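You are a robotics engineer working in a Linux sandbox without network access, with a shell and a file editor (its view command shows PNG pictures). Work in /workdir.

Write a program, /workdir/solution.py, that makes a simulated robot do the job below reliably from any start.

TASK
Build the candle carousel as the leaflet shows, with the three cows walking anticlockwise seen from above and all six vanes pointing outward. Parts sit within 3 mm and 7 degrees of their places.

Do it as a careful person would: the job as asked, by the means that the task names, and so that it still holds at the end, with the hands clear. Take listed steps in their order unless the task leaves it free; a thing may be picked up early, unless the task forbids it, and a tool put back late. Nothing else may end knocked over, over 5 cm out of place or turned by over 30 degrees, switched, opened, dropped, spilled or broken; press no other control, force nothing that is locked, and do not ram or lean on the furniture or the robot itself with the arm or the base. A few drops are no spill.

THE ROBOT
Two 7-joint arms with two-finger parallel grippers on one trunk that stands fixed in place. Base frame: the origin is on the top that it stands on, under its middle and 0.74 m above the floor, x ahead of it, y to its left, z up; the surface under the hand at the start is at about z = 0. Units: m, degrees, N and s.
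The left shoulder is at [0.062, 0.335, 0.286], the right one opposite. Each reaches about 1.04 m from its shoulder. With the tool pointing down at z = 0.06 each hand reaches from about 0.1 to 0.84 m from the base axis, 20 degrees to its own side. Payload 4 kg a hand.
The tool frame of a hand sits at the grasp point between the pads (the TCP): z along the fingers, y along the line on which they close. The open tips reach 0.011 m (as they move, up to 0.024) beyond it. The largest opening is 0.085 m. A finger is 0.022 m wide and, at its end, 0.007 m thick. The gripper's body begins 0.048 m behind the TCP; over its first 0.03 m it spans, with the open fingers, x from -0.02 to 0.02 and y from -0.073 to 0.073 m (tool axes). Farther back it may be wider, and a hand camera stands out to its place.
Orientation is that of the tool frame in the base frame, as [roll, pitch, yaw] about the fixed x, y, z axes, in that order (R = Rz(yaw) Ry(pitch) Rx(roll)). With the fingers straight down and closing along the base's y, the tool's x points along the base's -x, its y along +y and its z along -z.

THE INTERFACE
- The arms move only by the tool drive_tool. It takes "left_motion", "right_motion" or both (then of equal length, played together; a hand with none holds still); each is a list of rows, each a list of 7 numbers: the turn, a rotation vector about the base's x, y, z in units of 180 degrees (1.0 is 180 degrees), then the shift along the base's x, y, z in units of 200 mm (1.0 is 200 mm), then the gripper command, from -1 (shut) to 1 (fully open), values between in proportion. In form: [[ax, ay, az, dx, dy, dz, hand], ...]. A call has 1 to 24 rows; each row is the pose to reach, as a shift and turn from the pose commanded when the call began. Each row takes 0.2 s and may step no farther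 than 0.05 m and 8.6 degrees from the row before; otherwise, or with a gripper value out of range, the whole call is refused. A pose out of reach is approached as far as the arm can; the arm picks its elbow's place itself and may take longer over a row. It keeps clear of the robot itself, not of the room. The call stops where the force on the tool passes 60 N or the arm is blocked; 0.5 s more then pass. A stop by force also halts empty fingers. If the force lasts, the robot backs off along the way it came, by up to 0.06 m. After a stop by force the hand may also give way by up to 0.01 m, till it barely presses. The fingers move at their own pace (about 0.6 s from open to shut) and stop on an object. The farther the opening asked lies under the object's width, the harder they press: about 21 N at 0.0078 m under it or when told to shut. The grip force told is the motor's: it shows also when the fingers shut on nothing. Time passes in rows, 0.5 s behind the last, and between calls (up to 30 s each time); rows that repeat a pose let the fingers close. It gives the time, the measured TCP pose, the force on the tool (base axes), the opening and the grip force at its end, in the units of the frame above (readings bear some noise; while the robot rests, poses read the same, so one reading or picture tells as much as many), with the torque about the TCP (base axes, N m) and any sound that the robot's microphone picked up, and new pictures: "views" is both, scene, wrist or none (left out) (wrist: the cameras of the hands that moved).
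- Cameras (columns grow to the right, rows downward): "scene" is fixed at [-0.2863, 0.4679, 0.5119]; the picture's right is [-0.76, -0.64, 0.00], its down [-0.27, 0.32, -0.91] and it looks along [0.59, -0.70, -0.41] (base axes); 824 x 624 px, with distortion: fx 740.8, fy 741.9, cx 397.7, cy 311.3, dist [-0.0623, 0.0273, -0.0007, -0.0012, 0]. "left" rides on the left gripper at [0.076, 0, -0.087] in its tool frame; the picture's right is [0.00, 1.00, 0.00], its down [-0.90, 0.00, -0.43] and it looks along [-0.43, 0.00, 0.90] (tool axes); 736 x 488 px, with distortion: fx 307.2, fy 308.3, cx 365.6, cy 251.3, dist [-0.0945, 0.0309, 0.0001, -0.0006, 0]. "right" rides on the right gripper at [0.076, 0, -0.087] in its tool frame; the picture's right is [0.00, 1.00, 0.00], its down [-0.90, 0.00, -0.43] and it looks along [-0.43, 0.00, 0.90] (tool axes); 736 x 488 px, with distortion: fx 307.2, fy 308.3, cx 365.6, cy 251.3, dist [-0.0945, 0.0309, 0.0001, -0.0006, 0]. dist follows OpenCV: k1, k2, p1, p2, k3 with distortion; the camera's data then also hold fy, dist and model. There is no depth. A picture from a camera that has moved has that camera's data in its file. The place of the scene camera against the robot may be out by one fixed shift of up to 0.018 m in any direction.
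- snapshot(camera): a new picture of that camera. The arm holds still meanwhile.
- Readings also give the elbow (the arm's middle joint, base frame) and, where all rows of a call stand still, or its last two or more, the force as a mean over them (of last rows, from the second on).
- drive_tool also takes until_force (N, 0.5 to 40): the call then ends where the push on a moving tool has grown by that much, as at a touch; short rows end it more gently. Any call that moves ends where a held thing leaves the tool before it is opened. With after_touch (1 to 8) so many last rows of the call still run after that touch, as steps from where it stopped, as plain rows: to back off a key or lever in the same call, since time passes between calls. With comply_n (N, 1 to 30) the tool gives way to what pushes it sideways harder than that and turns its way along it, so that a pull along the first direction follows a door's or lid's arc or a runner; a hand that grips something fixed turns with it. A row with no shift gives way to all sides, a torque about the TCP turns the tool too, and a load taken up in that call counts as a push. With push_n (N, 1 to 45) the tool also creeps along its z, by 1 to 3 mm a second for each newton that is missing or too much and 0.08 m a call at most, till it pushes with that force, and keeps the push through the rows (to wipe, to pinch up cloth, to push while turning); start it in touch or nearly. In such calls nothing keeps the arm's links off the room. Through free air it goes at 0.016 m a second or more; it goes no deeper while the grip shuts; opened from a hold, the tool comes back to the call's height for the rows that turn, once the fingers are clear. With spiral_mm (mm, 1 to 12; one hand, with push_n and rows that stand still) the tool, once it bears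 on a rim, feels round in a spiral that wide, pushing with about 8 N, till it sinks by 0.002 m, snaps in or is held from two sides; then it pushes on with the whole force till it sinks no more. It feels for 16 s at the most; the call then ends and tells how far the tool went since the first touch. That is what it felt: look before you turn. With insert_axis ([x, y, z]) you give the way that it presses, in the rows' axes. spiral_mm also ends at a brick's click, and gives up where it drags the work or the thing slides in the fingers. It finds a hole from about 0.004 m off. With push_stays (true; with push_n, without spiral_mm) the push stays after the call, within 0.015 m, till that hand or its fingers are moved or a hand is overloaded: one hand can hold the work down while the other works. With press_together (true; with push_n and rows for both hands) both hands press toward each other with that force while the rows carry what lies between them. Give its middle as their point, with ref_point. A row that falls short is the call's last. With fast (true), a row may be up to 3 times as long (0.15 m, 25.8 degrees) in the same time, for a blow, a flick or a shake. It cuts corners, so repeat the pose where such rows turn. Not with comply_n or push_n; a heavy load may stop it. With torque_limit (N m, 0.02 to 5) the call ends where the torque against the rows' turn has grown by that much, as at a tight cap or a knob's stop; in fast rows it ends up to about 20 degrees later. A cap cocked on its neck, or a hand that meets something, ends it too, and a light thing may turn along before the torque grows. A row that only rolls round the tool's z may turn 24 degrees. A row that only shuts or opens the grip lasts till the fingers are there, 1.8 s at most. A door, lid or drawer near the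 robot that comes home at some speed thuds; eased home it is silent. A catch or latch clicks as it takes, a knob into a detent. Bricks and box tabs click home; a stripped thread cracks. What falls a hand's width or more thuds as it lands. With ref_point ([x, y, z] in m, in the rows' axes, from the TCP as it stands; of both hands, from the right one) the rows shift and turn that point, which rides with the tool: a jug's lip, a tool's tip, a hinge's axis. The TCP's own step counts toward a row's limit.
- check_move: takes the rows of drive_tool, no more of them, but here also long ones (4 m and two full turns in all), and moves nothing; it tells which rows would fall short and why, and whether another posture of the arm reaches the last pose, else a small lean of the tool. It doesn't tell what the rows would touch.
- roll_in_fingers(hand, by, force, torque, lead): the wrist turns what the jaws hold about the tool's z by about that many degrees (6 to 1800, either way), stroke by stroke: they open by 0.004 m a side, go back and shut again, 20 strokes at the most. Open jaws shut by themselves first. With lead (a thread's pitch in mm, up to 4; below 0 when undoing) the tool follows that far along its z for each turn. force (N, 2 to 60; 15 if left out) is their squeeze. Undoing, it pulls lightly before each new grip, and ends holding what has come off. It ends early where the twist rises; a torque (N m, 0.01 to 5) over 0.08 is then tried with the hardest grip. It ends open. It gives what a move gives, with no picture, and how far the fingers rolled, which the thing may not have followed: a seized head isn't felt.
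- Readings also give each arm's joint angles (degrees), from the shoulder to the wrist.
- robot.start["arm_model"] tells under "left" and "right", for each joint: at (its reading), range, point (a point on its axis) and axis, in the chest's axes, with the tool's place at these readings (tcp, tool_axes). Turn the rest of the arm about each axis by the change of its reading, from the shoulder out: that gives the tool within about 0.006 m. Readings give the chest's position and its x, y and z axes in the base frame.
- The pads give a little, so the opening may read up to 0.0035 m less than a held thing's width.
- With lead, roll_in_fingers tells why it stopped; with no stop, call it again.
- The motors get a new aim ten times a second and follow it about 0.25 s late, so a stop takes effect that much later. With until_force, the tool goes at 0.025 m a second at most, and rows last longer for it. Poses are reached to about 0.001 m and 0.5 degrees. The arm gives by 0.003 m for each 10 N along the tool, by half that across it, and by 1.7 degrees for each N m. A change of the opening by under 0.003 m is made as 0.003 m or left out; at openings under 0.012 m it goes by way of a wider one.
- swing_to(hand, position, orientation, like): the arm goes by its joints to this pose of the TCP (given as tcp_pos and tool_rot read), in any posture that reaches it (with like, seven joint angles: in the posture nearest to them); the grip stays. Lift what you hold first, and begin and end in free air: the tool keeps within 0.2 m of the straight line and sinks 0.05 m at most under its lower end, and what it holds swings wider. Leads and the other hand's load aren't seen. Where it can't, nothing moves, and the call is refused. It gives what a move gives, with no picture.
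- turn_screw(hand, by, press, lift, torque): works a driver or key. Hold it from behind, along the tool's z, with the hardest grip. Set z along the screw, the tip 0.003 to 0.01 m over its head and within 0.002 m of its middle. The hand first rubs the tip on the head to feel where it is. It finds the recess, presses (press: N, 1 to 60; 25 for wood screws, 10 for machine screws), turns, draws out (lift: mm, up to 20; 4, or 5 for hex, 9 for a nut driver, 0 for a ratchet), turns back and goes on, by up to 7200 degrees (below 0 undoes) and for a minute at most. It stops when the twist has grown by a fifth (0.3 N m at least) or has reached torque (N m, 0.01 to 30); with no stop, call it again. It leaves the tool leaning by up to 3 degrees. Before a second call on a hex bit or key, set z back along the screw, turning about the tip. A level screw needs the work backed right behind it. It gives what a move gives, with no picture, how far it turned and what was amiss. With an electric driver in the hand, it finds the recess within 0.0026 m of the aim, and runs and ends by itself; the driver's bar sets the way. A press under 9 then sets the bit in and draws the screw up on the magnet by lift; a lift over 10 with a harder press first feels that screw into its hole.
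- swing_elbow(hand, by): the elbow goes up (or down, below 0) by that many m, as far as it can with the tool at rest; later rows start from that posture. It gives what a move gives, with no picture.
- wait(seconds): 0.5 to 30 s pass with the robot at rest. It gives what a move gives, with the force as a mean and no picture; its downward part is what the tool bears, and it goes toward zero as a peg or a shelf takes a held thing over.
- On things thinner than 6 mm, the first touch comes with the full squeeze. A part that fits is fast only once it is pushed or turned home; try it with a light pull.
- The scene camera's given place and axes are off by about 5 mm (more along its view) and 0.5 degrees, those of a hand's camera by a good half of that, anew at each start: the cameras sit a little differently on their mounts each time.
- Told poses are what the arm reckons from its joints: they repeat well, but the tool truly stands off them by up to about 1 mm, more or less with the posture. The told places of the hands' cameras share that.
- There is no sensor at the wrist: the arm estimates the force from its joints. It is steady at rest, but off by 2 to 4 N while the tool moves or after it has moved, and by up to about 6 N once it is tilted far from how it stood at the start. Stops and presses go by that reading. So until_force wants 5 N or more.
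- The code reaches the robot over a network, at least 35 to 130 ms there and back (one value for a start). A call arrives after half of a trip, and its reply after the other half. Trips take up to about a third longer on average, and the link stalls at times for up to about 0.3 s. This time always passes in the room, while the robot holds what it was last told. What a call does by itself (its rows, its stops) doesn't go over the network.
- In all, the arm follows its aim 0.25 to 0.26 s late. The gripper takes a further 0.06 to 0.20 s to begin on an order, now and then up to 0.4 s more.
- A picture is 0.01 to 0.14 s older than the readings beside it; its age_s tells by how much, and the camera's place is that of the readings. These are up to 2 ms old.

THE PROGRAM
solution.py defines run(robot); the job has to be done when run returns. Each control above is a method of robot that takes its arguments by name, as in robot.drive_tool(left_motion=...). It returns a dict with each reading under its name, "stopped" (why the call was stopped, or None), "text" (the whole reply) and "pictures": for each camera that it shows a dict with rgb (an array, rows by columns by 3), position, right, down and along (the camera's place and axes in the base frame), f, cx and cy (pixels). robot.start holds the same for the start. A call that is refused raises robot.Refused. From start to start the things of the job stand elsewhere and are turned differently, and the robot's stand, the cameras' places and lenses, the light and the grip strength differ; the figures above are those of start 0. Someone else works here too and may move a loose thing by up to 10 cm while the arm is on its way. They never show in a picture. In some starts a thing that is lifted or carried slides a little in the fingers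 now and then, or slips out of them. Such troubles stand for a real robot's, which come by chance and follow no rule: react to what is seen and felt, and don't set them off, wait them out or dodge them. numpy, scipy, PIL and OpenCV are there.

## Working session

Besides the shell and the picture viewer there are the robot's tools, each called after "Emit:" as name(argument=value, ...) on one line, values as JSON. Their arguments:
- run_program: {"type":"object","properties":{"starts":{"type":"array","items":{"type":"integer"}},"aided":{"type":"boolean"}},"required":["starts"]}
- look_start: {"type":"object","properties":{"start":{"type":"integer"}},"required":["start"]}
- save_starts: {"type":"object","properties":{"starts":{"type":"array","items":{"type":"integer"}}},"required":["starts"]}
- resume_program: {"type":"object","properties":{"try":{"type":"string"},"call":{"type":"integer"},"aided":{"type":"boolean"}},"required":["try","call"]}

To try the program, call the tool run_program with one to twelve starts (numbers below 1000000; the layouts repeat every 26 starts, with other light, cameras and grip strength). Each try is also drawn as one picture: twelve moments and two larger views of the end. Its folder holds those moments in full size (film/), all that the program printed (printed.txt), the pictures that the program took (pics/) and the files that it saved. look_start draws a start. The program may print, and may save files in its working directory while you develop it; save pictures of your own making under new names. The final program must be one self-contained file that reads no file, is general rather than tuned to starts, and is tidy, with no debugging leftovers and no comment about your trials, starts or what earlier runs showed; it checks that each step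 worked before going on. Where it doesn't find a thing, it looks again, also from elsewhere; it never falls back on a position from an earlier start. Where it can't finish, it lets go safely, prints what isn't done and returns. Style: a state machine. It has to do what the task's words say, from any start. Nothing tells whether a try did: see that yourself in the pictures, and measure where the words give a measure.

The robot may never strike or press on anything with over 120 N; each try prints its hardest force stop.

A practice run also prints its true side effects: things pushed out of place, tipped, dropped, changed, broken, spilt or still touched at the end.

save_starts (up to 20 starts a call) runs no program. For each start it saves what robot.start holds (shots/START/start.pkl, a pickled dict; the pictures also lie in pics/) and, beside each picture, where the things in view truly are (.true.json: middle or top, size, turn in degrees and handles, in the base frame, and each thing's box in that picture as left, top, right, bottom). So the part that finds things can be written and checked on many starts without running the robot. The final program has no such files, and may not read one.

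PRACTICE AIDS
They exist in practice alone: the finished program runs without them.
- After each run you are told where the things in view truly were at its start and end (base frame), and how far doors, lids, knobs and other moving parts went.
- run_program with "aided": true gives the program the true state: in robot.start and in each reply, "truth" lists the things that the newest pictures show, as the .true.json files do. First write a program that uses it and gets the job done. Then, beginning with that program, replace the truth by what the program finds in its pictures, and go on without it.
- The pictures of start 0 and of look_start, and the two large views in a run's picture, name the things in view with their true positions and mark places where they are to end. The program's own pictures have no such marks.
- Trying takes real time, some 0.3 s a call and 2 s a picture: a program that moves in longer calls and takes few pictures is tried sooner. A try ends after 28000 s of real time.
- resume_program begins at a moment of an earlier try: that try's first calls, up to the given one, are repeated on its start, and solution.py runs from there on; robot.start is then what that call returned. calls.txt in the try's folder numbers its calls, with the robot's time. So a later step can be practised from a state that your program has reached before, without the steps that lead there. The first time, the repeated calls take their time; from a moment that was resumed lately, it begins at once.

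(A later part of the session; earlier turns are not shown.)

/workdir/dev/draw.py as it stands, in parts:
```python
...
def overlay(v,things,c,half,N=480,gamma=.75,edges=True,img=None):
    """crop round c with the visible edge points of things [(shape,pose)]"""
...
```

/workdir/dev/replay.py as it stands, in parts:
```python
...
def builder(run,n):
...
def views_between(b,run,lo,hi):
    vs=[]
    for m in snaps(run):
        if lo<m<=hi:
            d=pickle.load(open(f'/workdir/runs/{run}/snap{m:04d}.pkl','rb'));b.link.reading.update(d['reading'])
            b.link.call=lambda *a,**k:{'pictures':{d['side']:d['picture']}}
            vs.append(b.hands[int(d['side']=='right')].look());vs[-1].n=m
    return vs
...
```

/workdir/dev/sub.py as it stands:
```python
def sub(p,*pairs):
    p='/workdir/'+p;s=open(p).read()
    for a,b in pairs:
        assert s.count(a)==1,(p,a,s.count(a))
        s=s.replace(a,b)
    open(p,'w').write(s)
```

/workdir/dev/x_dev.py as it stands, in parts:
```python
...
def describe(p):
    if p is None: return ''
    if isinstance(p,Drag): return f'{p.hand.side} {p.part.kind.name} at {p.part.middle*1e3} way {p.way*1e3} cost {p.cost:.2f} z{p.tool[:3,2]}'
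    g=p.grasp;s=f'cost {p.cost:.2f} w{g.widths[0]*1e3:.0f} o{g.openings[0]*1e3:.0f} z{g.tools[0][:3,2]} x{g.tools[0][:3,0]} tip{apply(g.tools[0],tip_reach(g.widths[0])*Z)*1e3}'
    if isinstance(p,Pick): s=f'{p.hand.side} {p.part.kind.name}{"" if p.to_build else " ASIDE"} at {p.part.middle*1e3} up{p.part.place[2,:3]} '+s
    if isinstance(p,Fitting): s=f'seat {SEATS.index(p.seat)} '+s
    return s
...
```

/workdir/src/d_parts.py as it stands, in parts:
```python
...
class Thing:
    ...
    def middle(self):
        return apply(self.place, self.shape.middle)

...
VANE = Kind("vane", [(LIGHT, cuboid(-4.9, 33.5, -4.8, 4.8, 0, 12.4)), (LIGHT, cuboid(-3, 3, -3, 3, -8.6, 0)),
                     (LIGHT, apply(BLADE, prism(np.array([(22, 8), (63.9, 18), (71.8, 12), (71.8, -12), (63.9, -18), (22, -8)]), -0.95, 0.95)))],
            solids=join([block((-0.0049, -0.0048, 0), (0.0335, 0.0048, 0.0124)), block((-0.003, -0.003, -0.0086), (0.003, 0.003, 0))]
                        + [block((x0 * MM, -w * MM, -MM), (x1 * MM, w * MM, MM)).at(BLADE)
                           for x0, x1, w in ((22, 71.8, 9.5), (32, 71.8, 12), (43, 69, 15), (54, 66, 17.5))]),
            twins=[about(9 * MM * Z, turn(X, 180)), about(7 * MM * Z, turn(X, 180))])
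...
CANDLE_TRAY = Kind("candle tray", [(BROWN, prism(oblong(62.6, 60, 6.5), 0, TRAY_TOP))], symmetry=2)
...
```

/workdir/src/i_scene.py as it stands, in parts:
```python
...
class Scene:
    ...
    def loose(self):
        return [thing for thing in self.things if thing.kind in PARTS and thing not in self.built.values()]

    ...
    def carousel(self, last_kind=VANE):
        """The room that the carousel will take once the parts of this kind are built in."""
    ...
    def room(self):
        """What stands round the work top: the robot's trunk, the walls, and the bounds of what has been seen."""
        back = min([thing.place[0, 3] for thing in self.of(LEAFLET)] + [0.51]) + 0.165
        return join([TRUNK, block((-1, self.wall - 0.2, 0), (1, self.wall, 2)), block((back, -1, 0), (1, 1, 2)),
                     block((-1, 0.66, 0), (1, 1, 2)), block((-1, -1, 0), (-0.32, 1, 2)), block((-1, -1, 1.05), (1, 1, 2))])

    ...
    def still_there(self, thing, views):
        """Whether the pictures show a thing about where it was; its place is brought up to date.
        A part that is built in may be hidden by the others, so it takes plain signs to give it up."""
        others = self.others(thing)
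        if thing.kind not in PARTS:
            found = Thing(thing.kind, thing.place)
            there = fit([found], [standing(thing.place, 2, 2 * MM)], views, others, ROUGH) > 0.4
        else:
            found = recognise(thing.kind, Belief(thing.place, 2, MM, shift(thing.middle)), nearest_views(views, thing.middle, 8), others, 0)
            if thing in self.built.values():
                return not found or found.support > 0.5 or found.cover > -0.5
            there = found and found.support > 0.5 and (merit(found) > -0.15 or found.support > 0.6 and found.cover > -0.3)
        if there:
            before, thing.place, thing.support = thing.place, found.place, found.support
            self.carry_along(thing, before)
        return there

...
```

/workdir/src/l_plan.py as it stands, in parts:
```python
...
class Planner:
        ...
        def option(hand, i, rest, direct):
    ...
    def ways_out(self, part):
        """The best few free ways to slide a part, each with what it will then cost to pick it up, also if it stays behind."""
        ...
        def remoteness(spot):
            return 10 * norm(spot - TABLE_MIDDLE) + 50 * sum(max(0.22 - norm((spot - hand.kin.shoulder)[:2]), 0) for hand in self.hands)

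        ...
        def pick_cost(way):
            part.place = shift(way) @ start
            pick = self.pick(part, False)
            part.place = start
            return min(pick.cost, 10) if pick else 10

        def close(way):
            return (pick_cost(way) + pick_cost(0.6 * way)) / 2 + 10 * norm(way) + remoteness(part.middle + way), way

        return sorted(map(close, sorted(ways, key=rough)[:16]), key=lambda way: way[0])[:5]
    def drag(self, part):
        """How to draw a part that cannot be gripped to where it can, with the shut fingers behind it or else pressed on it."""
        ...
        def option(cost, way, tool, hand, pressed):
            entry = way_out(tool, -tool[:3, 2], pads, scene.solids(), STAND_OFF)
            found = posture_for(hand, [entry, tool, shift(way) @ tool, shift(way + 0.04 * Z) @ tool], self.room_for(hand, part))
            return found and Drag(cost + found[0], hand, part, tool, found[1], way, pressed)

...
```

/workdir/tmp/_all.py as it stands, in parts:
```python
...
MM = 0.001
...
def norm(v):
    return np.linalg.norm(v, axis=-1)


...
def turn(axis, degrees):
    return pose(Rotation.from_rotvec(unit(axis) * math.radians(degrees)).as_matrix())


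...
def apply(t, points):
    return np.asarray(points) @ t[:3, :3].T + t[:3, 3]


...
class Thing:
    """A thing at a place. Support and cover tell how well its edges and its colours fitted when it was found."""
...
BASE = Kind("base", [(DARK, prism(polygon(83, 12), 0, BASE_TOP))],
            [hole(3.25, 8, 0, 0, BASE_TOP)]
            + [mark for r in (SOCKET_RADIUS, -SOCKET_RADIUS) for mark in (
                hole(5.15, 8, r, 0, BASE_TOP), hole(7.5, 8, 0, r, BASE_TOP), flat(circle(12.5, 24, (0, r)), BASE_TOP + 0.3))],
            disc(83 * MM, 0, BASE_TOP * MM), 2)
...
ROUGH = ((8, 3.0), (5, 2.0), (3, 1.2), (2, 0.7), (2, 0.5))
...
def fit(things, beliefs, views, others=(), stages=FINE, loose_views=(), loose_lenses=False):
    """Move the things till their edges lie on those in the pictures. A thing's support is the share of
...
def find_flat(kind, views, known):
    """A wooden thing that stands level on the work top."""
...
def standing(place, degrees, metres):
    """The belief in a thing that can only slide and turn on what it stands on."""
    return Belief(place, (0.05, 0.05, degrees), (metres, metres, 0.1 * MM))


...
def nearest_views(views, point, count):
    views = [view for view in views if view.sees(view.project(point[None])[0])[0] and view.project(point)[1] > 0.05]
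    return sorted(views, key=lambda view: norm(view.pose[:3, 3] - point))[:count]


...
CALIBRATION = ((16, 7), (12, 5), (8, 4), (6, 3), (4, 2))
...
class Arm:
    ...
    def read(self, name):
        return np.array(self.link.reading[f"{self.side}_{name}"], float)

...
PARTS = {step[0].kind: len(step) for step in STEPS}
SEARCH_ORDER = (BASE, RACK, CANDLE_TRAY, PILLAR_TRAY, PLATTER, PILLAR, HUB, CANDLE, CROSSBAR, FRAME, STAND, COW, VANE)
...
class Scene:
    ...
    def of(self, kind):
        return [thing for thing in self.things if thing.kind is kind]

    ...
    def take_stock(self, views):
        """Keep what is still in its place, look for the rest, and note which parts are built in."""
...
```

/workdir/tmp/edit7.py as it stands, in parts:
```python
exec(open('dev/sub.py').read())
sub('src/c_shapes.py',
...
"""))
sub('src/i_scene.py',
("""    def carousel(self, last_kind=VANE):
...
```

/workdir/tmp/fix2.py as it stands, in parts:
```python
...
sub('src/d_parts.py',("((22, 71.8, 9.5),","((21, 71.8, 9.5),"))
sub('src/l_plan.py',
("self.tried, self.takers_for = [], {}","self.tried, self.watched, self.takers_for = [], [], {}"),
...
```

```bash
cd /workdir && export OPENBLAS_NUM_THREADS=1 && cat > tmp/t_f4.py <<'EOF'
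exec(open('/workdir/dev/replay.py').read())
import time
b=builder('025_start30',257);sc=b.scene;pl=b.planner
vs=views_between(b,'025_start30',257,309);sc.take_stock(vs)
pickle.dump([(t.kind.name,t.place) for t in sc.things],open('/workdir/tmp/s30.pkl','wb'))
part=min(sc.of(VANE),key=lambda p:p.middle[1]);tray=sc.of(CANDLE_TRAY)[0]
print(tray.support,tray.place.round(3))
vv=nearest_views(vs,part.middle,4)
ims=[]
for v in vv:
    d=pickle.load(open(f'/workdir/runs/025_start30/snap{v.n:04d}.pkl','rb'));im=(255*(d['picture']['rgb']/255)**.7).astype('u1').copy()
    ims.append(im)
print([v.n for v in vv])
import inspect
print(inspect.signature(overlay))
cv2.imwrite('/workdir/tmp/m.png',np.vstack([np.hstack(ims[k:k+2]) for k in (0,2)])[:,:,::-1])
EOF
timeout 560 python3 tmp/t_f4.py; cat dev/draw.py; grep -n "CANDLE_TRAY\|PILLAR_TRAY" src/c_shapes.py src/d_parts.py; tail -45 runs/025_start30/log.txt | cut -c1-220
```

```text
0.5266023376124364 [[-1.   -0.01 -0.    0.27]
 [ 0.01 -1.   -0.   -0.33]
 [-0.   -0.    1.    0.  ]
 [ 0.    0.    0.    1.  ]]
[299, 294, 297, 289]
(v, things, c, half, N=480, gamma=0.75, edges=True, img=None)
exec(open('/workdir/dev/crop.py').read())
_L={}
def mkview(d,side=None,width=.085,lens=None):
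    if lens is None:
        k=(round(d['f'],3),round(d['cx'],3),side); lens=_L.setdefault(k,None) or Lens(d); _L[k]=lens
    tool=pic_pose(d)@inverse(CAMERA)
    return View(lens,d,finger_solids(width).grown(.003).at(tool))
def overlay(v,things,c,half,N=480,gamma=.75,edges=True,img=None):
    """crop round c with the visible edge points of things [(shape,pose)]"""
    (u,),(z,)=v.project(np.array([c])); r=half*v.lens.focal/max(z,.03); k=N/2/r
    M=np.array([[k,0,N/2-k*u[0]],[0,k,N/2-k*u[1]]]); im=cv2.warpAffine((v.rgb if img is None else img)[:,:,::-1],M,(N,N),flags=cv2.INTER_CUBIC)
    im=(255*(im/255.)**gamma).astype(np.uint8)
    for i,(s,T) in enumerate(things if edges else []):
        e=Edges(v,s,T,things[:i]+things[i+1:],2,1.5); t,w=e.match(np.zeros(len(e.points)),.6)
        for p,ww in zip(e.pixels,w):
            q=np.rint(8*(M[:,:2]@p+M[:,2])).astype(int); cv2.circle(im,tuple(q.tolist()),8,(0,255,0) if ww>.5 else (255,80,255),-1,cv2.LINE_AA,3)
    return im
def calls(run):
    f=open(f'/workdir/runs/{run}/calls.pkl','rb');o=[]
    while True:
        try:o.append(pickle.load(f))
        except EOFError:return o
def snap(run,n):
    """view, things, data of a saved snapshot"""
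    d=pickle.load(open(f'/workdir/runs/{run}/snap{n:04d}.pkl','rb'));st=d['state'];i=int(d['side']=='right')
    class R: start=dict(load_start(0),**d['reading'])
    b=Builder(R);K={k.name:k for k in list(globals().values()) if isinstance(k,Kind)}
    b.scene.things=[Thing(K[n],T) for n,T in st['things']];h=b.hands[i];h.lens.offset,h.lens.table_tone=st['lens'][i],st['tones'][i]
    b.link.call=lambda *a,**k:{'pictures':{d['side']:d['picture']}}
    return h.look(),b.scene.things,d
def snaps(run): return [int(f[-8:-4]) for f in sorted(glob.glob(f'/workdir/runs/{run}/snap*.pkl'))]
def show(run,ns,half=.06,N=480,cols=4,centre=None,edges=True,later=True):
    ims=[];al=snaps(run)
    for n in ns:
        v,th,d=snap(run,n);held=[h['part'] for h in d['state']['hands'] if h['part'] is not None]
        tool=v.told@inverse(CAMERA);c=centre if centre is not None else th[held[0]].middle if held else min((t.middle for t in th if t.kind in PARTS),key=lambda m:norm(m-apply(tool,.06*Z)))
        img=v.rgb.copy();m=v.range<v.project(c)[1]+.005;img[m]=(img[m]*.75+[0,0,50]).astype('u1')
        im=overlay(v,[(t.shape,t.place) for t in th if norm(t.middle-c)<.13 and t.kind is not LEAFLET],c,half,N,edges=edges,img=img);cv2.putText(im,f"{n} {d['side']}",(5,18),0,.6,(0,255,255),2);ims.append(im)
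    grid(ims,min(cols,len(ims)))
src/d_parts.py:92:CANDLE_TRAY = Kind("candle tray", [(BROWN, prism(oblong(62.6, 60, 6.5), 0, TRAY_TOP))], symmetry=2)
src/d_parts.py:93:PILLAR_TRAY = Kind("pillar tray", [(BROWN, prism(oblong(50, 23, 6.5), 0, TRAY_TOP))], symmetry=2)
[105 233s 402r]   sight pillar (0.8 0.8 0.6 / 0.2 -0.1 -0.3) s0.72/c0.84
[109 239s 407r] EXAMINE 
[110 239s 408r]   measure 1 pillar (-0.3 0.0 -0.5 / -0.0 0.2 0.3) s0.79/c0.33
[110 239s 409r] CARRY seat 4 cost 0.82 w18 o32 z[ 0. -0. -1.] x[0.97 0.25 0.  ] tip[ 0.17 -0.01 95.35]
[117 250s 424r]   measure 2 pillar (0.1 -0.3 0.3 / 0.0 0.0 1.6) s0.76/c0.85 parent (0.4 0.1 -0.3 / -0.0 0.0 -0.0) s0.87 | off (-1.3 0.3 31.2 / -0.0 0.1 1.6)
[118 252s 425r] INSERT 
[120 252s 428r]   measure 2 pillar (-0.3 0.1 -0.1 / 0.0 0.0 0.9) s0.77/c0.86 parent (0.0 0.1 -0.1 / 0.0 -0.0 0.0) s0.87 | off (0.1 -0.4 19.1 / -0.1 -0.0 1.2)
[123 254s 431r]    fine 2 pillar (0.1 -0.0 0.2 / -0.0 -0.1 0.0) s0.77/c0.00 parent (0.0 -0.0 0.1 / 0.0 0.1 -0.1) s0.86 | off (0.2 -0.1 14.9 / -0.0 0.1 -0.0)
[138 265s 447r]   ENTER pillar 0 [0. 0. 0.] IN (-0.3 0.3 0.3 / -0.1 0.1 -0.0)
[138 265s 447r] RELEASE 
[142 268s 451r]   measure 2 pillar (-0.4 0.4 -0.3 / 0.0 0.2 4.7) s0.73/c0.88 parent (0.0 -0.2 -0.3 / -0.0 -0.1 0.1) s0.85 | off (0.0 -0.0 0.2 / -0.1 0.0 4.6)
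[142 268s 451r] CHOOSE 
[142 268s 456r] PICK left candle at [ 236.65 -367.74   44.58] up[-0.  0.  1.] cost 0.87 w14 o28 z[-0.   -0.26 -0.97] x[-0.   -0.97  0.26] tip[-0.   -3.11 26.41]
[148 282s 468r]   sight candle (-0.1 0.3 0.4 / -0.4 0.1 -0.0) s0.73/c0.60 s0.67/c0.74
[152 288s 473r] EXAMINE 
[153 288s 474r]   measure 1 candle (-0.4 0.9 0.2 / 0.4 -0.6 0.2) s0.74/c0.26
[153 288s 474r] CARRY seat 7 cost 0.48 w14 o28 z[-0.01 -0.27 -0.96] x[-0.   -0.96  0.27] tip[ 0.13 -3.54 26.85]
[161 307s 499r]   measure 2 candle (-0.4 -1.0 2.5 / 1.1 0.7 -0.2) s0.72/c0.69 parent (0.2 0.3 0.3 / 0.0 -0.1 0.1) s0.85 | off (-0.8 -1.4 34.5 / 1.2 -0.0 -0.1)
[162 308s 500r] INSERT 
[164 308s 503r]   measure 2 candle (0.3 -0.3 0.4 / 0.4 0.8 -0.5) s0.77/c0.69 parent (-0.2 -0.2 0.2 / -0.0 -0.0 -0.0) s0.83 | off (0.4 0.0 19.7 / 1.0 0.4 -0.7)
[167 310s 506r]    fine 2 candle (-0.1 0.0 0.2 / 0.3 0.2 -0.0) s0.72/c0.00 parent (-0.1 0.0 -0.1 / 0.1 -0.0 -0.0) s0.82 | off (0.1 -0.4 17.1 / -0.0 -0.0 0.3)
[170 312s 510r]    fine 2 candle (0.0 0.2 0.2 / -0.1 0.1 -0.0) s0.72/c0.00 parent (0.1 0.3 0.0 / 0.0 -0.0 0.0) s0.83 | off (-0.1 0.0 15.9 / -0.1 0.1 0.2)
[185 323s 523r]   ENTER candle 0 [0. 0. 0.] IN (0.3 0.5 1.9 / -0.1 0.1 0.2)
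[185 323s 523r] RELEASE 
[189 326s 529r]   measure 2 candle (-0.5 0.6 -0.5 / 1.9 1.6 -0.8) s0.64/c0.30 parent (0.3 -0.2 -0.2 / -0.1 0.0 -0.0) s0.82 | off (-0.1 1.4 1.6 / 2.5 0.5 -0.5)
[189 326s 529r] CHOOSE 
[189 326s 533r] PICK right candle at [ 296.78 -369.11   44.64] up[-0.  0.  1.] cost 1.63 w14 o28 z[ 0.  0. -1.] x[-0. -1.  0.] tip[ 0.  0. 26.]
[199 346s 549r]   sight candle (-0.3 0.3 0.2 / -0.3 0.2 0.2) s0.75/c0.65 s0.69/c0.73
[203 352s 554r] EXAMINE 
[204 352s 555r]   measure 1 candle (0.1 1.1 0.1 / 0.9 -0.6 -0.1) s0.79/c0.39
[204 352s 555r] CARRY seat 6 cost 0.69 w14 o28 z[-0.01 -0.02 -1.  ] x[ 0.   -1.    0.02] tip[ 0.06 -0.69 25.79]
[211 367s 580r]   measure 2 candle (-0.5 -1.1 1.6 / 0.7 0.4 -0.0) s0.84/c0.64 parent (-0.2 -0.3 0.1 / -0.0 0.1 0.0) s0.81 | off (1.4 0.7 33.1 / -0.7 0.2 -0.4)
[212 369s 582r] INSERT 
[214 369s 584r]   measure 2 candle (-0.2 0.1 -0.2 / 0.1 -0.2 -0.7) s0.76/c0.67 parent (-0.1 0.1 -0.1 / -0.0 0.0 -0.1) s0.80 | off (-0.0 0.0 20.1 / 0.4 -0.1 -0.4)
[217 371s 588r]    fine 2 candle (0.2 -0.1 0.7 / 0.2 -0.2 0.0) s0.70/c0.00 parent (0.0 0.0 0.1 / -0.1 -0.0 0.1) s0.81 | off (0.4 0.1 16.3 / 0.1 0.4 -0.5)
[233 383s 605r]   ENTER candle 0 [0. 0. 0.] IN (0.1 0.2 1.1 / 0.1 0.5 -0.1)
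[233 383s 605r] RELEASE 
[237 386s 612r]   measure 2 candle (0.1 -0.5 -1.9 / -0.3 0.2 0.2) s0.83/c0.48 parent (0.3 0.4 -0.3 / 0.1 0.0 -0.1) s0.74 | off (0.1 0.1 -0.6 / -0.1 0.1 0.2)
[237 386s 795r] DRAG left vane at [ 211.96 -444.76    7.57] way [89.27 32.49  0.  ] cost 13.92 z[-0.37 -0.37 -0.85]
[247 442s 849r]   sight vane (-0.8 0.1 1.0 / -0.2 0.1 0.1) s0.91/c0.98 s0.60/c0.80 s0.52/c0.71
[256 456s 865r]   sight vane (0.0 0.0 0.0 / 0.0 0.0 0.0) s0.44/c0.74 s0.45/c0.91 s0.42/c0.89 s0.45/c0.86
[256 456s 865r] TROUBLE the vane is not where it was expected
[256 456s 865r] RECOVER 
[257 459s 867r] SURVEY 
[309 578s 989r] END 4
```

```bash
cd /workdir && export OPENBLAS_NUM_THREADS=1 && cat >> tmp/t_f4.py <<'EOF'
ims=[overlay(v,[(t.shape,t.place) for t in (part,tray)],(part.middle+tray.middle)/2,.11,600) for v in vv]
cv2.imwrite('/workdir/tmp/m.png',np.vstack([np.hstack(ims[k:k+2]) for k in (0,2)]))
EOF
timeout 560 python3 tmp/t_f4.py; cat runs/025_start30/printed.txt | head -20; ls runs/025_start30 | grep -v "snap\|state"
```

```text
0.5266023376124364 [[-1.   -0.01 -0.    0.27]
 [ 0.01 -1.   -0.   -0.33]
 [-0.   -0.    1.    0.  ]
 [ 0.    0.    0.    1.  ]]
[299, 294, 297, 289]
(v, things, c, half, N=480, gamma=0.75, edges=True, img=None)
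DRAG vane rake lean 32 from [ 212. -445.    8.] way [89. 32.] moved [88. 33.  1.] 
Setback: the vane is not where it was expected.
NO PLAN
built 4 troubles 1 calls 309 real 989 MB 294
calls.pkl
calls.txt
film
film.png
log.txt
pics
printed.txt
solution.py
```

View /workdir/tmp/m.png

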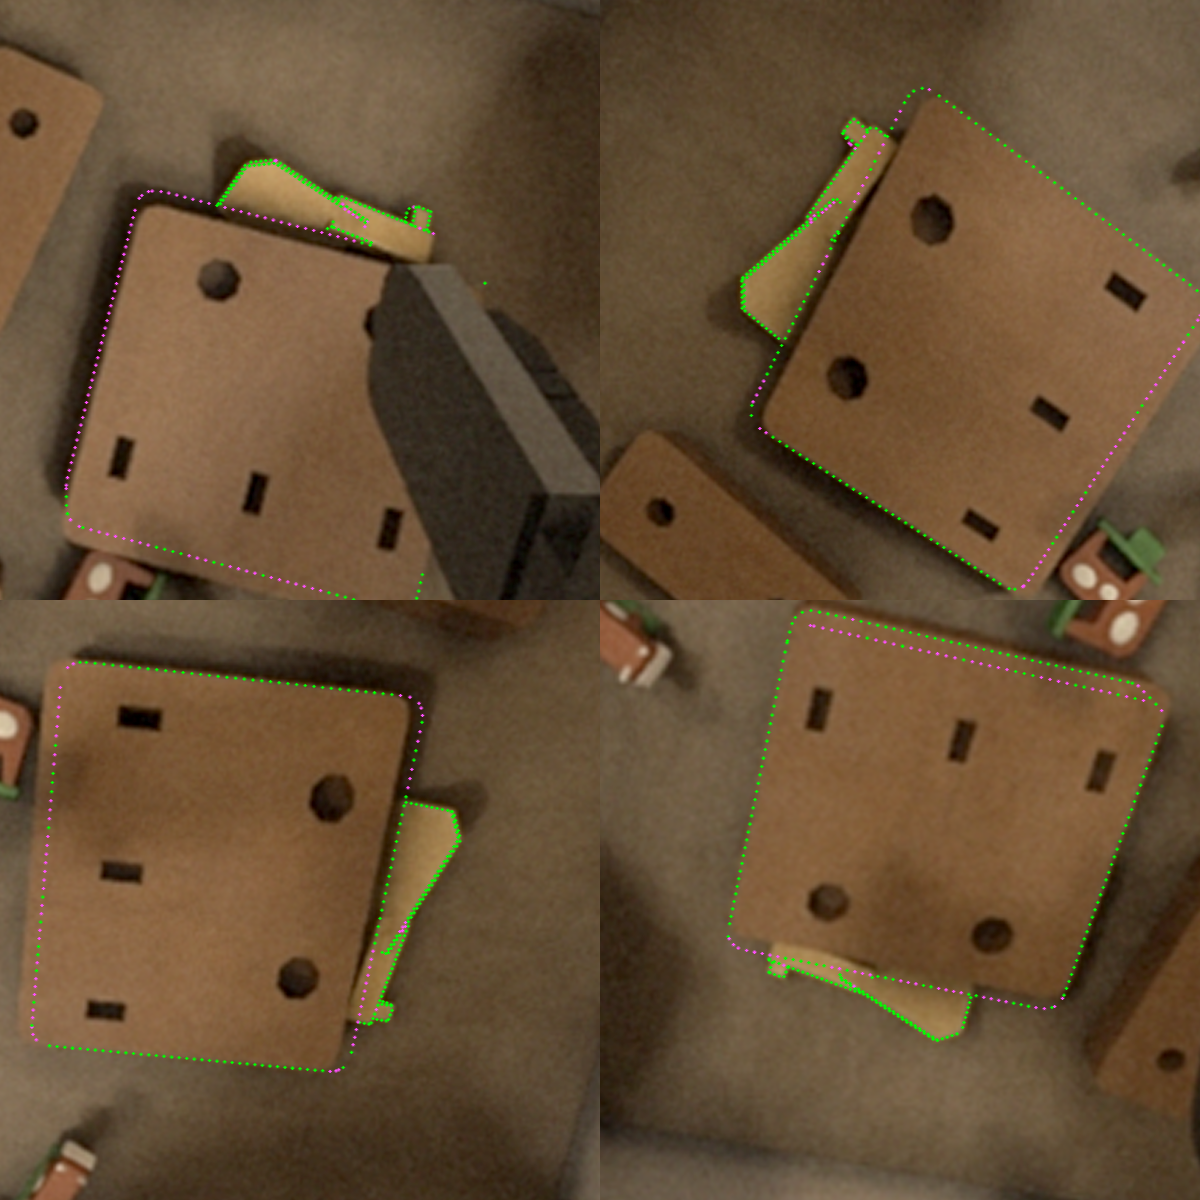

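```bash
cd /workdir && cat src/f_find.py && grep -h "DRAG\|PICKED\|NO PLAN\|Setback" runs/025_start*/printed.txt runs/024_start*/printed.txt | cut -c1-150
```

```text
# ------------------------------------------------------------------ finding things anywhere on the work top

CELL = 0.003
GRID = np.stack(np.meshgrid(np.arange(0, 0.69, CELL), np.arange(-0.63, 0.63, CELL), [0.0], indexing="ij"), -1)[:, :, 0]


def chart(views, paints, heights, known=()):
    """What the views say together for any of these paints, on level planes over the work top."""
    total, weight = np.zeros((2, len(heights), *GRID.shape[:2]), "f4")
    for view in views:
        found = evidence(view, paints, known, above=min(heights) + 6 * MM).max(0)
        for k, z in enumerate(heights):
            pixels, depth = view.project(GRID + z * Z)
            way = view.pose[:3, 3] - z * Z - GRID
            share = way[..., 2] ** 2 / (way * way).sum(-1) * view.sees(pixels) * (depth > 0.05)
            total[k] += share * sample(found, pixels)
            weight[k] += share
    return total / (weight + 0.15)


def footprint(bodies, place, origin, size):
    """The cells of a chart that these convex bodies stand over."""
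    cells = np.zeros(size, np.uint8)
    for points in bodies:
        corners = (apply(place, points)[:, 1::-1] - origin[1::-1]) / CELL
        cv2.fillConvexPoly(cells, cv2.convexHull(np.rint(16 * corners).astype(np.int32)), 1, shift=4)
    return cells


def peaks(scores, count, apart):
    """The highest cells of a stack of charts, no two of them near each other."""
    best, layers = scores.max(0), scores.argmax(0)
    for _ in range(count):
        cell = np.unravel_index(best.argmax(), best.shape)
        yield best[cell], layers[cell], GRID[cell]
        best = np.where(norm(GRID - GRID[cell]) < apart, -9, best)


def stamped(bodies, ground, headings, count=3, allowed=True):
    """The level places where the bodies' footprint lies best on a chart, with a rim that does not."""
    half = int(max(norm(points[:, :2]).max() for points in bodies) / CELL) + 5
    scores = []
    for degrees in headings:
        inside = footprint(bodies, turn(Z, degrees), np.full(3, -half * CELL), (2 * half + 1,) * 2).astype("f4")
        rim = cv2.dilate(inside, np.ones((7, 7))) - inside
        stamp = (inside - 0.7 * rim) / (inside.sum() + 0.7 * rim.sum())
        scores.append(cv2.filter2D(ground, -1, stamp, borderType=cv2.BORDER_CONSTANT))
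    return [(score, upright(point, headings[k])) for score, k, point in peaks(np.where(allowed, scores, -9), count, 0.015)]


def taken(known):
    cells = np.zeros(GRID.shape[:2], bool)
    for thing in known:
        if thing.shape.colours[0] in (DARK, BROWN, WHITE):
            cells |= footprint(thing.shape.pieces, thing.place, GRID[0, 0], cells.shape) > 0
    return cells


def among_the_kit(known):
    """The cells of a chart on this side of the other kit's pane rack."""
    return GRID[..., 1] < min([thing.place[1, 3] - 0.04 for thing in known if thing.kind is PANE_RACK] + [1])


def find_wall(views):
    """The y of the wall on the right: a little before the work top's colour ends, as the wall's foot is shaded."""
    change = (chart(views, [WHITE], [0])[0] - chart(views, [TOP], [0])[0])[int(0.12 / CELL):int(0.42 / CELL)].mean(0)
    step = np.convolve(change, [-1] * 8 + [1] * 8, "same")
    ys = GRID[0, :, 1]
    return ys[np.where((ys > ys[8]) & (ys < -0.3), step, -99).argmax()] + 7 * MM


def find_leaflets(views):
    """The carousel's leaflet, and the one to its left, of which the near end is in sight."""
    ground = (chart(views, [WHITE], [0])[0] - chart(views, [TOP], [0])[0]) / 2
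    headings = np.arange(-6, 6.1)
    first = stamped([cuboid(0, 24, -210, 210, 0, 1)], ground, headings, 1)[0][1]
    beside = (GRID[..., 1] > first[1, 3] + 0.24) & (np.abs(GRID[..., 0] - first[0, 3]) < 0.06)
    end = stamped([cuboid(0, 24, 0, 120, 0, 1)], ground, headings, 1, beside)[0][1]
    return [Thing(LEAFLET, first), Thing(LEAFLET, end @ shift(0.21 * Y))]


def find_flat(kind, views, known):
    """A wooden thing that stands level on the work top."""
    top = [kind.shape.points[:, 2].max()]
    if kind is PANE_RACK:
        ground, allowed = -chart(views, [TOP], [0.01])[0], np.abs(GRID[..., 1] - 0.34) < 0.11
    else:
        own = [BROWN, LIGHT] if kind is FRAME else kind.shape.colours[:1]
        wood = (chart(views, own + [DARK, BROWN], top, known)[0] + chart(views, own, top, known)[0]) / 2
        ground, allowed = np.maximum(wood, chart(views, [LIGHT, RED, HIDE], top)[0] / 2 - 0.4), among_the_kit(known)
    headings = [0] if kind in (BASE, PANE_RACK) else np.arange(0, 360 / kind.symmetry, 3)
    options = []
    for score, place in stamped(kind.shape.pieces, np.where(taken(known), -1, ground), headings, 1 if kind is BASE else 3, allowed):
        thing = Thing(kind, place)
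        if kind is BASE:
            fit([thing], [standing(thing.place, 0.01, 4 * MM)], views, known, ROUGH[:2])
            find_turn([thing], views, known)
        fit([thing], [standing(thing.place, 3, 4 * MM)], views, known, ROUGH)
        thing.cover = 1.5 * score
        options.append(thing)
    return max(options, key=merit)


def find_turn(things, views, known):
    """Turn a nearly round thing about its axis till its holes, and the things in them, lie on those in the pictures."""
    views, axes = nearest_views(views, things[0].middle, 4), things[0].place
    half = 180 if things[1:] else 180 / things[0].kind.symmetry

    def turned(degrees):
        trial = [Thing(thing.kind, axes @ turn(Z, degrees) @ inverse(axes) @ thing.place) for thing in things]
        fit(trial, [Belief(thing.place, (0.01, 0.01, 3), 0.5 * MM, axes) for thing in trial], views, known, FINE[:2])
        return sum(thing.support for thing in trial) + 0.1 * len(things[1:]) * (degrees == 0), trial

    for thing, best in zip(things, max(map(turned, np.arange(-half, half, 5)), key=lambda option: option[0])[1]):
        thing.place = best.place


def standing(place, degrees, metres):
    """The belief in a thing that can only slide and turn on what it stands on."""
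    return Belief(place, (0.05, 0.05, degrees), (metres, metres, 0.1 * MM))


def anyhow(kind, point, metres):
    """The belief in a thing that lies in any way with its middle near a point."""
    return Belief(shift(point - kind.shape.middle), 120, metres, shift(point))


def nearest_views(views, point, count):
    views = [view for view in views if view.sees(view.project(point[None])[0])[0] and view.project(point)[1] > 0.05]
    return sorted(views, key=lambda view: norm(view.pose[:3, 3] - point))[:count]


def seeds(kind, views, known, heights, count, upright_only=False):
    """Points where unexplained paint of this kind is thickest."""
    size = 0.02 if kind is PLATTER else 0.004
    volume = chart(views, [HIDE, GREEN] if kind is COW else kind.shape.colours[:1], heights, known)
    volume = ndimage.gaussian_filter(volume.mean(0, keepdims=True) if upright_only else volume, (0, size / CELL, size / CELL))
    volume[:, taken(thing for thing in known if thing.kind is LEAFLET) | ~among_the_kit(known)] = -1
    return [point + heights[k] * Z for score, k, point in peaks(volume, count, 0.025) if score > -0.6]


def hunches(kind, views, known):
    """Beliefs to try for a loose part: first as it usually stands, then lying in any way, at last high up."""
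    if kind in (PILLAR, CANDLE):
        heights = TRAY_TOP * MM + kind.shape.points[:, 2].max() * np.array([0.15, 0.4, 0.65, 0.9])
        for point in seeds(kind, views, known, heights, 3, True):
            yield Belief(shift((*point[:2], TRAY_TOP * MM)), (0.15, 0.15, 0.01), (3 * MM, 3 * MM, 0.2 * MM)), 100
    if kind is PLATTER:
        for point in seeds(kind, views, known, [0.02, 0.03, 0.04], 2):
            yield Belief(shift((*point[:2], 0.022)), (13, 13, 0.01), 6 * MM), 3000
            yield Belief(shift((*point[:2], 0.02)), (16, 16, 0.01), 5 * MM), 8000
            yield Belief(shift(point), 120, 10 * MM), 6000
        return
    for heights, count in (((0.006, 0.018, 0.03, 0.045), 4), (np.arange(0.06, 0.2, 0.015), 2)):
        for point in seeds(kind, views, known, heights, count):
            yield anyhow(kind, point, 0.3 * kind.shape.radius), 3000


def convincing(thing):
    return thing is not None and thing.support > (0.7 if thing.kind is PLATTER else 0.55) and merit(thing) > 0


def merit(thing):
    """How much better a thing fits than a wrong guess would. No candle stands on its tip."""
    if thing is None or thing.kind is CANDLE and thing.place[2, 2] < -0.8:
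        return -9
    return thing.cover + thing.support - {COW: 1.0, CANDLE: 1.0, CROSSBAR: 1.1}.get(thing.kind, 1.3)


def find_loose(kind, views, known):
    """One more part of this kind that rests on something, or None."""
    best, ground = None, join([TABLE] + [thing.solids() for thing in known if thing.kind not in (LEAFLET, PANE_RACK)])
    for belief, tries in hunches(kind, views, known):
        thing = recognise(kind, belief, nearest_views(views, apply(belief.place, kind.shape.middle), 6), known, tries)
        if thing and kind is PLATTER:
            find_turn([thing], views, known)
            track([thing], [Belief(thing.place, 2, 2.5 * MM)], nearest_views(views, thing.place[:3, 3], 8), known)
        if thing and clearance(kind.solids, thing.place, ground)[0] < 15 * MM:
            best = max(best, thing, key=merit)
        if convincing(best):
            return best
    return best if merit(best) > -0.3 else None


CALIBRATION = ((16, 7), (12, 5), (8, 4), (6, 3), (4, 2))


def calibrate(things, views, known, stages):
    """Fit things and cameras together, which tells how the cameras sit on the hands."""
    beliefs = [standing(thing.place, 3, 3 * MM) if thing.shape.colours[0] in (DARK, BROWN) else Belief(thing.place, 0.2 if not thing.kind.symmetry else 3, MM)
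               for thing in things]
    others = [thing for thing in known if thing not in things and thing.kind is not LEAFLET]
    fit(things, beliefs, views, others, stages, loose_lenses=True)
    fit(things, beliefs, views, others, FINE, views, True)
DRAG vane rake lean 32 from [ 213. -444.    7.] way [52. 19.] moved [34. 32. 12.] 
PICKED at 471.3 picks 7
DRAG vane pressed lean 0 from [ 362. -155.    9.] way [-19. -16.] moved [ 0. -2.  0.] 
DRAG vane pressed lean 0 from [ 362. -157.    9.] way [-19. -16.] moved [-15. -12.   0.] 
Setback: the pillar is not where it was expected.
DRAG vane rake lean 32 from [ 212. -446.    8.] way [55.  0.] moved [ 43. -15.   3.] 
Setback: the right hand shut to 10 mm instead of 15.
DRAG vane rake lean 18 from [ 255. -461.    7.] way [42. 35.] moved [ 4.  6. 10.] NOT DONE
Setback: the left hand shut to 0 mm instead of 10.
Setback: the right hand shut to 0 mm instead of 10.
DRAG vane rake lean 18 from [ 257. -458.    8.] way [15. 26.] moved [15. 28.  3.] 
PICKED at 1080.5 picks 12
NO PLAN
DRAG vane rake lean 32 from [ 212. -445.    7.] way [55.  0.] moved [ 43. -17.   2.] 
DRAG vane rake lean 18 from [ 255. -462.    9.] way [23. 19.] moved [16. 14.  2.] 
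PICKED at 526.4 picks 8
DRAG vane rake lean 32 from [ 212. -445.    8.] way [89. 32.] moved [88. 33.  1.] 
Setback: the vane is not where it was expected.
NO PLAN
DRAG vane rake lean 32 from [ 212. -445.    8.] way [52. 19.] moved [0. 0. 0.] NOT DONE
Setback: the right arm has no free way.
Setback: the right hand shut to 10 mm instead of 15.
PICKED at 766.6 picks 8
DRAG vane rake lean 0 from [ 385. -120.   18.] way [-10. -54.] moved [ 11. -33.  -3.] 
PICKED at 216.0 picks 3
DRAG vane rake lean 32 from [ 213. -445.    7.] way [89. 32.] moved [88. 33.  1.] 
Setback: the vane is not where it was expected.
PICKED at 610.7 picks 6
DRAG vane rake lean 32 from [ 213. -445.    7.] way [15. 26.] moved [11. 30.  2.] 
PICKED at 509.2 picks 6
DRAG vane pressed lean 0 from [375.  54.   8.] way [-23.  -9.] moved [-3. -3. -1.] 
DRAG vane pressed lean 0 from [372.  51.   7.] way [-23.  -9.] moved [-1. -2. -1.] 
DRAG vane rake lean 0 from [ 383. -119.   19.] way [-10. -54.] moved [ 12. -32.  -0.] 
PICKED at 230.3 picks 3
DRAG vane rake lean 32 from [ 212. -444.    7.] way [-41.  34.] moved [-21.  12.  15.] 
PICKED at 471.6 picks 7
DRAG vane pressed lean 0 from [377. 182.   8.] way [ 4. 25.] moved [1. 1. 6.] 
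DRAG vane rake lean 0 from [484. 241.   8.] way [-14. -24.] moved [-12.  -8.   4.] 
DRAG vane pressed lean 0 from [ 368. -117.   11.] way [ -4. -25.] moved [-2. -5.  1.] 
DRAG vane rake lean 0 from [ 163. -127.   11.] way [14. 24.] moved [17. 15. -1.] 
DRAG vane rake lean 0 from [476.  49.  12.] way [  5. -28.] moved [ 2.  3. 12.] NOT DONE
DRAG vane rake lean 18 from [177. -99.  10.] way [ -5. -28.] moved [0. 0. 0.] NOT DONE
Setback: the vane is not where it was expected.
DRAG vane rake lean 0 from [357. 139.  11.] way [-16. -92.] moved [-25. -71.  -9.] 
DRAG vane rake lean 18 from [ 191. -282.    8.] way [16. 92.] moved [0. 0. 0.] NOT DONE
Setback: the vane is not where it was expected.
DRAG vane rake lean 0 from [436. 192.  13.] way [-26.  10.] moved [-9. -4. -4.] 
DRAG vane rake lean 32 from [ 362. -155.    9.] way [-14. -24.] moved [-0. -1.  1.] 
Setback: the left hand met something.
DRAG vane rake lean 0 from [382. 240.   9.] way [ 14. -24.] moved [ -1. -21.  -0.] 
DRAG vane rake lean 0 from [ 184. -192.   11.] way [-14.  24.] moved [-11.  18.  -2.] 
DRAG vane rake lean 0 from [483. 233.  11.] way [-26. -10.] moved [-29. -10.   7.] 
DRAG vane rake lean 0 from [331.  -3.  16.] way [-41.  34.] moved [-27.  29.  -4.] 
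DRAG vane rake lean 32 from [ 212. -446.    7.] way [-41.  34.] moved [-35.  40.   2.] 
DRAG vane rake lean 32 from [ 178. -406.    9.] way [ 41. -34.] moved [ 2. -3.  3.] NOT DONE
DRAG vane rake lean 18 from [ 180. -409.   12.] way [ 14. -24.] moved [  2. -17.  -3.] 
DRAG vane rake lean 32 from [ 182. -426.    9.] way [93.  0.] moved [ 76. -20.  23.] 
PICKED at 549.3 picks 11
DRAG vane rake lean 0 from [ 222. -159.   10.] way [-50.  18.] moved [-26. -10.   6.] 
DRAG vane pressed lean 0 from [376. -36.   8.] way [ 4. 25.] moved [-2.  1. -1.] 
DRAG vane rake lean 18 from [159. 182.  11.] way [ 27. -46.] moved [ 17. -24.  -1.] 
DRAG vane pressed lean 0 from [475. 221.  17.] way [ -9. -49.] moved [-1. -8. -1.] 
DRAG cow rake lean 0 from [ 337. -182.   16.] way [28.  0.] moved [-0. -0.  1.] 
Setback: the left hand met something.
DRAG vane rake lean 32 from [ 212. -445.    8.] way [ 5. 28.] moved [ 2. 30.  3.] 
PICKED at 489.4 picks 6
DRAG vane rake lean 32 from [ 212. -445.    8.] way [-41.  34.] moved [-42.  32.  -1.] 
DRAG vane rake lean 32 from [ 169. -413.    7.] way [-53.   0.] moved [-43.   1.   1.] 
NO PLAN
DRAG vane rake lean 0 from [ 385. -120.   18.] way [ -5. -28.] moved [ 4. -9.  1.] 
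DRAG vane pressed lean 0 from [452. 196.  13.] way [-25.   0.] moved [-18.  -5.   3.] 
DRAG vane rake lean 0 from [ 176. -137.    8.] way [ 5. 28.] moved [ 1. 29. -1.] 
DRAG vane pressed lean 0 from [360. 177.  10.] way [-16. -89.] moved [ 2. -3.  9.] 
DRAG vane rake lean 32 from [326.  -4.  15.] way [-21.  18.] moved [-11.   8.  -0.] 
DRAG vane rake lean 18 from [ 343. -393.    7.] way [-26.  10.] moved [-9. -1.  1.] 
DRAG vane rake lean 32 from [ 213. -445.    7.] way [-5. 28.] moved [ 2. 15. -0.] 
PICKED at 474.3 picks 6
DRAG vane pressed lean 0 from [375.  54.   8.] way [-23.  -9.] moved [-0. -0.  0.] 
DRAG vane rake lean 18 from [ 136. -199.    9.] way [27. 46.] moved [-6. 18. -2.] 
DRAG vane rake lean 0 from [356. 260.  10.] way [  5. -28.] moved [ 10. -21.   1.] 
DRAG vane rake lean 0 from [ 379. -111.   11.] way [ -5. -28.] moved [-1. -0.  1.] 
Setback: the left hand met something.
DRAG vane rake lean 0 from [172. 176.   9.] way [28.  0.] moved [-0. -0.  1.] 
DRAG vane rake lean 18 from [ 185. -265.    9.] way [16. 92.] moved [16. 91.  2.] 
Setback: the vane is not where it was expected.
DRAG vane rake lean 0 from [426. 258.  11.] way [-47. -81.] moved [-41. -67.  -1.] 
```

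```bash
cd /workdir && export OPENBLAS_NUM_THREADS=1 && grep -n "^ROUGH\|^FINE\|ROUGH *=\|ROUGH," src/*.py | head -5; cat > tmp/t_f5.py <<'EOF'
exec(open('/workdir/dev/replay.py').read())
import time
b=builder('025_start30',257);sc=b.scene;pl=b.planner
vs=views_between(b,'025_start30',257,309)
for thing in [t for k in SEARCH_ORDER if k not in PARTS for t in sc.of(k)]:
    others=sc.others(thing)
    print(thing.kind.name,(thing.place[:2,3]*1e3).round(1))
    for name,st,d in (('rough',ROUGH,2),('rough4',ROUGH,4),('calib',CALIBRATION,4),('calib1',CALIBRATION[1:],4)):
        f=Thing(thing.kind,thing.place);s=fit([f],[standing(thing.place,2,d*MM)],vs,others,st)
        print('   ',name,round(s,2),((f.place-thing.place)[:2,3]*1e3).round(1))
    t=time.time();f=find_flat(thing.kind,vs,others);print('    find',round(f.support,2),((f.place-thing.place)[:2,3]*1e3).round(1),round(time.time()-t,1))
EOF
timeout 560 python3 tmp/t_f5.py
```

```text
src/e_vision.py:160:ROUGH = ((8, 3.0), (5, 2.0), (3, 1.2), (2, 0.7), (2, 0.5))
src/e_vision.py:161:FINE = ROUGH[2:]
base [ 232.1 -130.4]
    rough 0.77 [-0.2  0.1]
    rough4 0.77 [-0.2  0.1]
    calib 0.76 [-0.1  0.1]
    calib1 0.77 [-0.2  0.1]
    find 0.77 [-0.2  0.2] 2.3
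vane rack [379.9 -64.7]
    rough 0.84 [ 0.1 -0.7]
    rough4 0.84 [ 0.1 -0.7]
    calib 0.8 [ 0.4 -0.7]
    calib1 0.8 [ 0.4 -0.7]
    find 0.82 [ 0.2 -0.7] 1.4
candle tray [ 267.6 -328.3]
    rough 0.53 [2.8 1.2]
    rough4 0.53 [2.8 1.2]
    calib 0.83 [2.8 6.3]
    calib1 0.82 [2.7 6.1]
    find 0.83 [2.9 6.4] 1.3
pillar tray [ 384.9 -372.5]
    rough 0.87 [ 0.7 -0.1]
    rough4 0.87 [ 0.7 -0.1]
    calib 0.84 [ 0.7 -0.5]
    calib1 0.85 [ 0.8 -0.5]
    find 0.85 [ 0.7 -0.3] 1.2
lantern frame [160.9 182.9]
    rough 0.55 [ 0.3 -0.9]
    rough4 0.55 [ 0.4 -0.9]
    calib 0.51 [ 1.  -0.8]
    calib1 0.51 [ 1.  -0.8]
    find 0.55 [ 0.2 -0.8] 1.4
platter stand [189.5  60.4]
    rough 0.78 [ 0.4 -0.6]
    rough4 0.78 [ 0.4 -0.6]
    calib 0.76 [ 0.1 -0.6]
    calib1 0.77 [ 0.1 -0.6]
    find 0.77 [ 0.3 -0.5] 1.2
```

```bash
cd /workdir && export OPENBLAS_NUM_THREADS=1 && cp -r src tmp/src_bak9 && python3 - <<'EOF'
exec(open('dev/sub.py').read())
sub('src/i_scene.py',("""            there = fit([found], [standing(thing.place, 2, 2 * MM)], views, others, ROUGH) > 0.4
""","""            if fit([found], [standing(thing.place, 2, 2 * MM)], views, others, ROUGH) < thing.support - 0.15 and thing.kind is not BASE:
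                found = max(found, find_flat(thing.kind, views, others), key=lambda option: option.support)
            there = found.support > 0.4
"""))
sub('src/l_plan.py',("""each with what it will then cost to pick it up, also if it stays behind.\"\"\"""","""each with what it will then cost to pick it up, also if it lags and strays.\"\"\""""),
("""            return (pick_cost(way) + pick_cost(0.6 * way)) / 2 + 10 * norm(way) + remoteness(part.middle + way), way
""","""            ends = [way] + [0.75 * apply(turn(Z, degrees), way) for degrees in (-20, 20)]
            return np.mean([pick_cost(end) for end in ends]) + 20 * norm(way) + remoteness(part.middle + way), way
"""))
EOF
grep -n "DRAG" runs/025_start{4,30,56,82,108,134,186}/log.txt | cut -c1-160
cat > tmp/t_d2.py <<'EOF'
exec(open('/workdir/dev/replay.py').read())
import time,re
for run in sys.argv[1:]:
    l=[l for l in open(f'/workdir/runs/{run}/log.txt') if 'DRAG' in l and ' at [' in l][0];n=int(l[1:].split()[0])
    b=builder(run,n);sc=b.scene
    extra=sc.carousel();room=sc.room();sc.room=lambda:room+extra
    at=np.array(l.split(' at [')[1].split(']')[0].split(),float)/1e3
    part=min(sc.loose(),key=lambda p:norm(p.middle-at))
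    t=time.time();W=b.planner.ways_out(part);print(run,n,[(round(float(g),1),*(w[:2]*1e3).round().astype(int).tolist()) for g,w in W],f'{time.time()-t:.0f}s')
    b.planner.ways_out=lambda p:W
    d=b.planner.drag(part);print('   ',describe(d),d and d.pressed,flush=True)
EOF
(timeout 560 python3 tmp/t_d2.py 025_start4 025_start30 > tmp/o1.txt 2>&1 &) ; timeout 560 python3 tmp/t_d2.py 025_start108 025_start134 > tmp/o2.txt 2>&1; sleep 5; cat tmp/o1.txt tmp/o2.txt
```

```text
runs/025_start4/log.txt:59:[245 413s 920r] DRAG left vane at [ 211.57 -445.26    7.77] way [51.68 18.81  0.  ] cost 13.81 z[-0.37 -0.37 -0.85]
runs/025_start30/log.txt:56:[237 386s 795r] DRAG left vane at [ 211.96 -444.76    7.57] way [89.27 32.49  0.  ] cost 13.92 z[-0.37 -0.37 -0.85]
runs/025_start56/log.txt:59:[253 420s 729r] DRAG left vane at [ 213.28 -444.91    6.84] way [89.27 32.49  0.  ] cost 13.58 z[-0.37 -0.37 -0.85]
runs/025_start82/log.txt:64:[269 429s 870r] DRAG left vane at [ 213.27 -444.89    6.93] way [15.   25.98  0.  ] cost 17.90 z[-0.37 -0.37 -0.85]
runs/025_start108/log.txt:59:[245 406s 640r] DRAG left vane at [ 212.57 -444.01    7.01] way [51.68 18.81  0.  ] cost 13.82 z[-0.37 -0.37 -0.85]
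runs/025_start134/log.txt:76:[304 441s 809r] DRAG left vane at [ 212.11 -445.67    7.52] way [55.  0.  0.] cost 13.98 z[-0.37 -0.37 -0.85]
runs/025_start134/log.txt:86:[390 662s 1013r] DRAG left vane at [ 254.79 -460.62    7.14] way [42.13 35.35  0.  ] cost 11.36 z[ 0.   -0.31 -0.95]
runs/025_start134/log.txt:100:[527 1014s 1315r] DRAG left vane at [ 256.52 -457.84    8.24] way [15.   25.98  0.  ] cost 12.52 z[ 0.   -0.31 -0.95]
runs/025_start186/log.txt:61:[254 408s 701r] DRAG left vane at [ 212.35 -445.22    7.21] way [55.  0.  0.] cost 14.07 z[-0.37 -0.37 -0.85]
runs/025_start186/log.txt:64:[271 454s 793r] DRAG left vane at [ 254.95 -462.05    9.29] way [22.98 19.28  0.  ] cost 10.57 z[ 0.   -0.31 -0.95]
Traceback (most recent call last):
  File "/workdir/tmp/t_d2.py", line 5, in <module>
    b=builder(run,n);sc=b.scene
  File "<string>", line 5, in builder
FileNotFoundError: [Errno 2] No such file or directory: '/workdir/runs/025_start4/state0245.pkl'
Traceback (most recent call last):
  File "/workdir/tmp/t_d2.py", line 5, in <module>
    b=builder(run,n);sc=b.scene
  File "<string>", line 5, in builder
FileNotFoundError: [Errno 2] No such file or directory: '/workdir/runs/025_start108/state0245.pkl'
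```

```bash
cd /workdir && ls runs/025_start4/state*.pkl | tail -8; ls runs/025_start30/state*.pkl | tail -5; sed -n 50,62p runs/025_start4/log.txt | cut -c1-150; df -h . | tail -1
```

```text
runs/025_start4/state0154.pkl
runs/025_start4/state0188.pkl
runs/025_start4/state0202.pkl
runs/025_start4/state0247.pkl
runs/025_start4/state0248.pkl
runs/025_start4/state0310.pkl
runs/025_start4/state0312.pkl
runs/025_start4/state0378.pkl
runs/025_start30/state0152.pkl
runs/025_start30/state0189.pkl
runs/025_start30/state0203.pkl
runs/025_start30/state0256.pkl
runs/025_start30/state0257.pkl
[211 389s 593r] INSERT 
[213 389s 595r]   measure 2 candle (0.5 0.0 0.1 / 0.2 -0.1 -0.2) s0.82/c0.64 parent (-0.2 -0.1 0.2 / 0.0 -0.0 0.0) s0.79 | off (0.1 0.4 19.8 / -0.2 -0
[216 391s 600r]    fine 2 candle (-0.1 0.1 0.1 / 0.2 -0.1 0.0) s0.78/c0.00 parent (0.0 -0.0 -0.0 / -0.0 0.0 -0.0) s0.78 | off (-0.4 -0.9 16.5 / -0.0 0
[219 392s 604r]    fine 2 candle (-0.1 0.1 -0.1 / -0.0 -0.1 0.0) s0.76/c0.00 parent (0.1 -0.1 0.1 / -0.1 -0.0 -0.1) s0.79 | off (-0.2 0.4 16.7 / -0.1 
[222 394s 608r]    fine 2 candle (0.1 -0.4 0.5 / -0.5 -0.1 0.0) s0.76/c0.00 parent (-0.3 0.1 -0.2 / -0.0 0.0 0.1) s0.79 | off (-0.4 -0.0 16.3 / 0.4 0.
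[225 396s 612r]    fine 2 candle (-0.3 0.2 0.0 / 0.5 -0.1 0.0) s0.78/c0.00 parent (0.2 -0.1 0.1 / -0.0 -0.0 -0.0) s0.79 | off (-0.0 -0.2 15.7 / -0.3 -
[241 410s 630r]   ENTER candle 0 [0. 0. 0.] IN (-0.0 -0.2 1.2 / -0.5 0.1 0.3)
[241 410s 630r] RELEASE 
[245 413s 637r]   measure 2 candle (-0.1 -0.2 -1.8 / -0.4 0.2 -0.2) s0.85/c0.53 parent (0.2 -0.1 -0.0 / 0.1 0.1 0.1) s0.82 | off (-0.2 0.1 -0.7 / -0.1
[245 413s 920r] DRAG left vane at [ 211.57 -445.26    7.77] way [51.68 18.81  0.  ] cost 13.81 z[-0.37 -0.37 -0.85]
[247 448s 953r] TROUBLE the right arm has no free way
[247 448s 953r] RECOVER 
[248 458s 959r] SURVEY 
/dev/vda        252G   35G   47G  43% /
```

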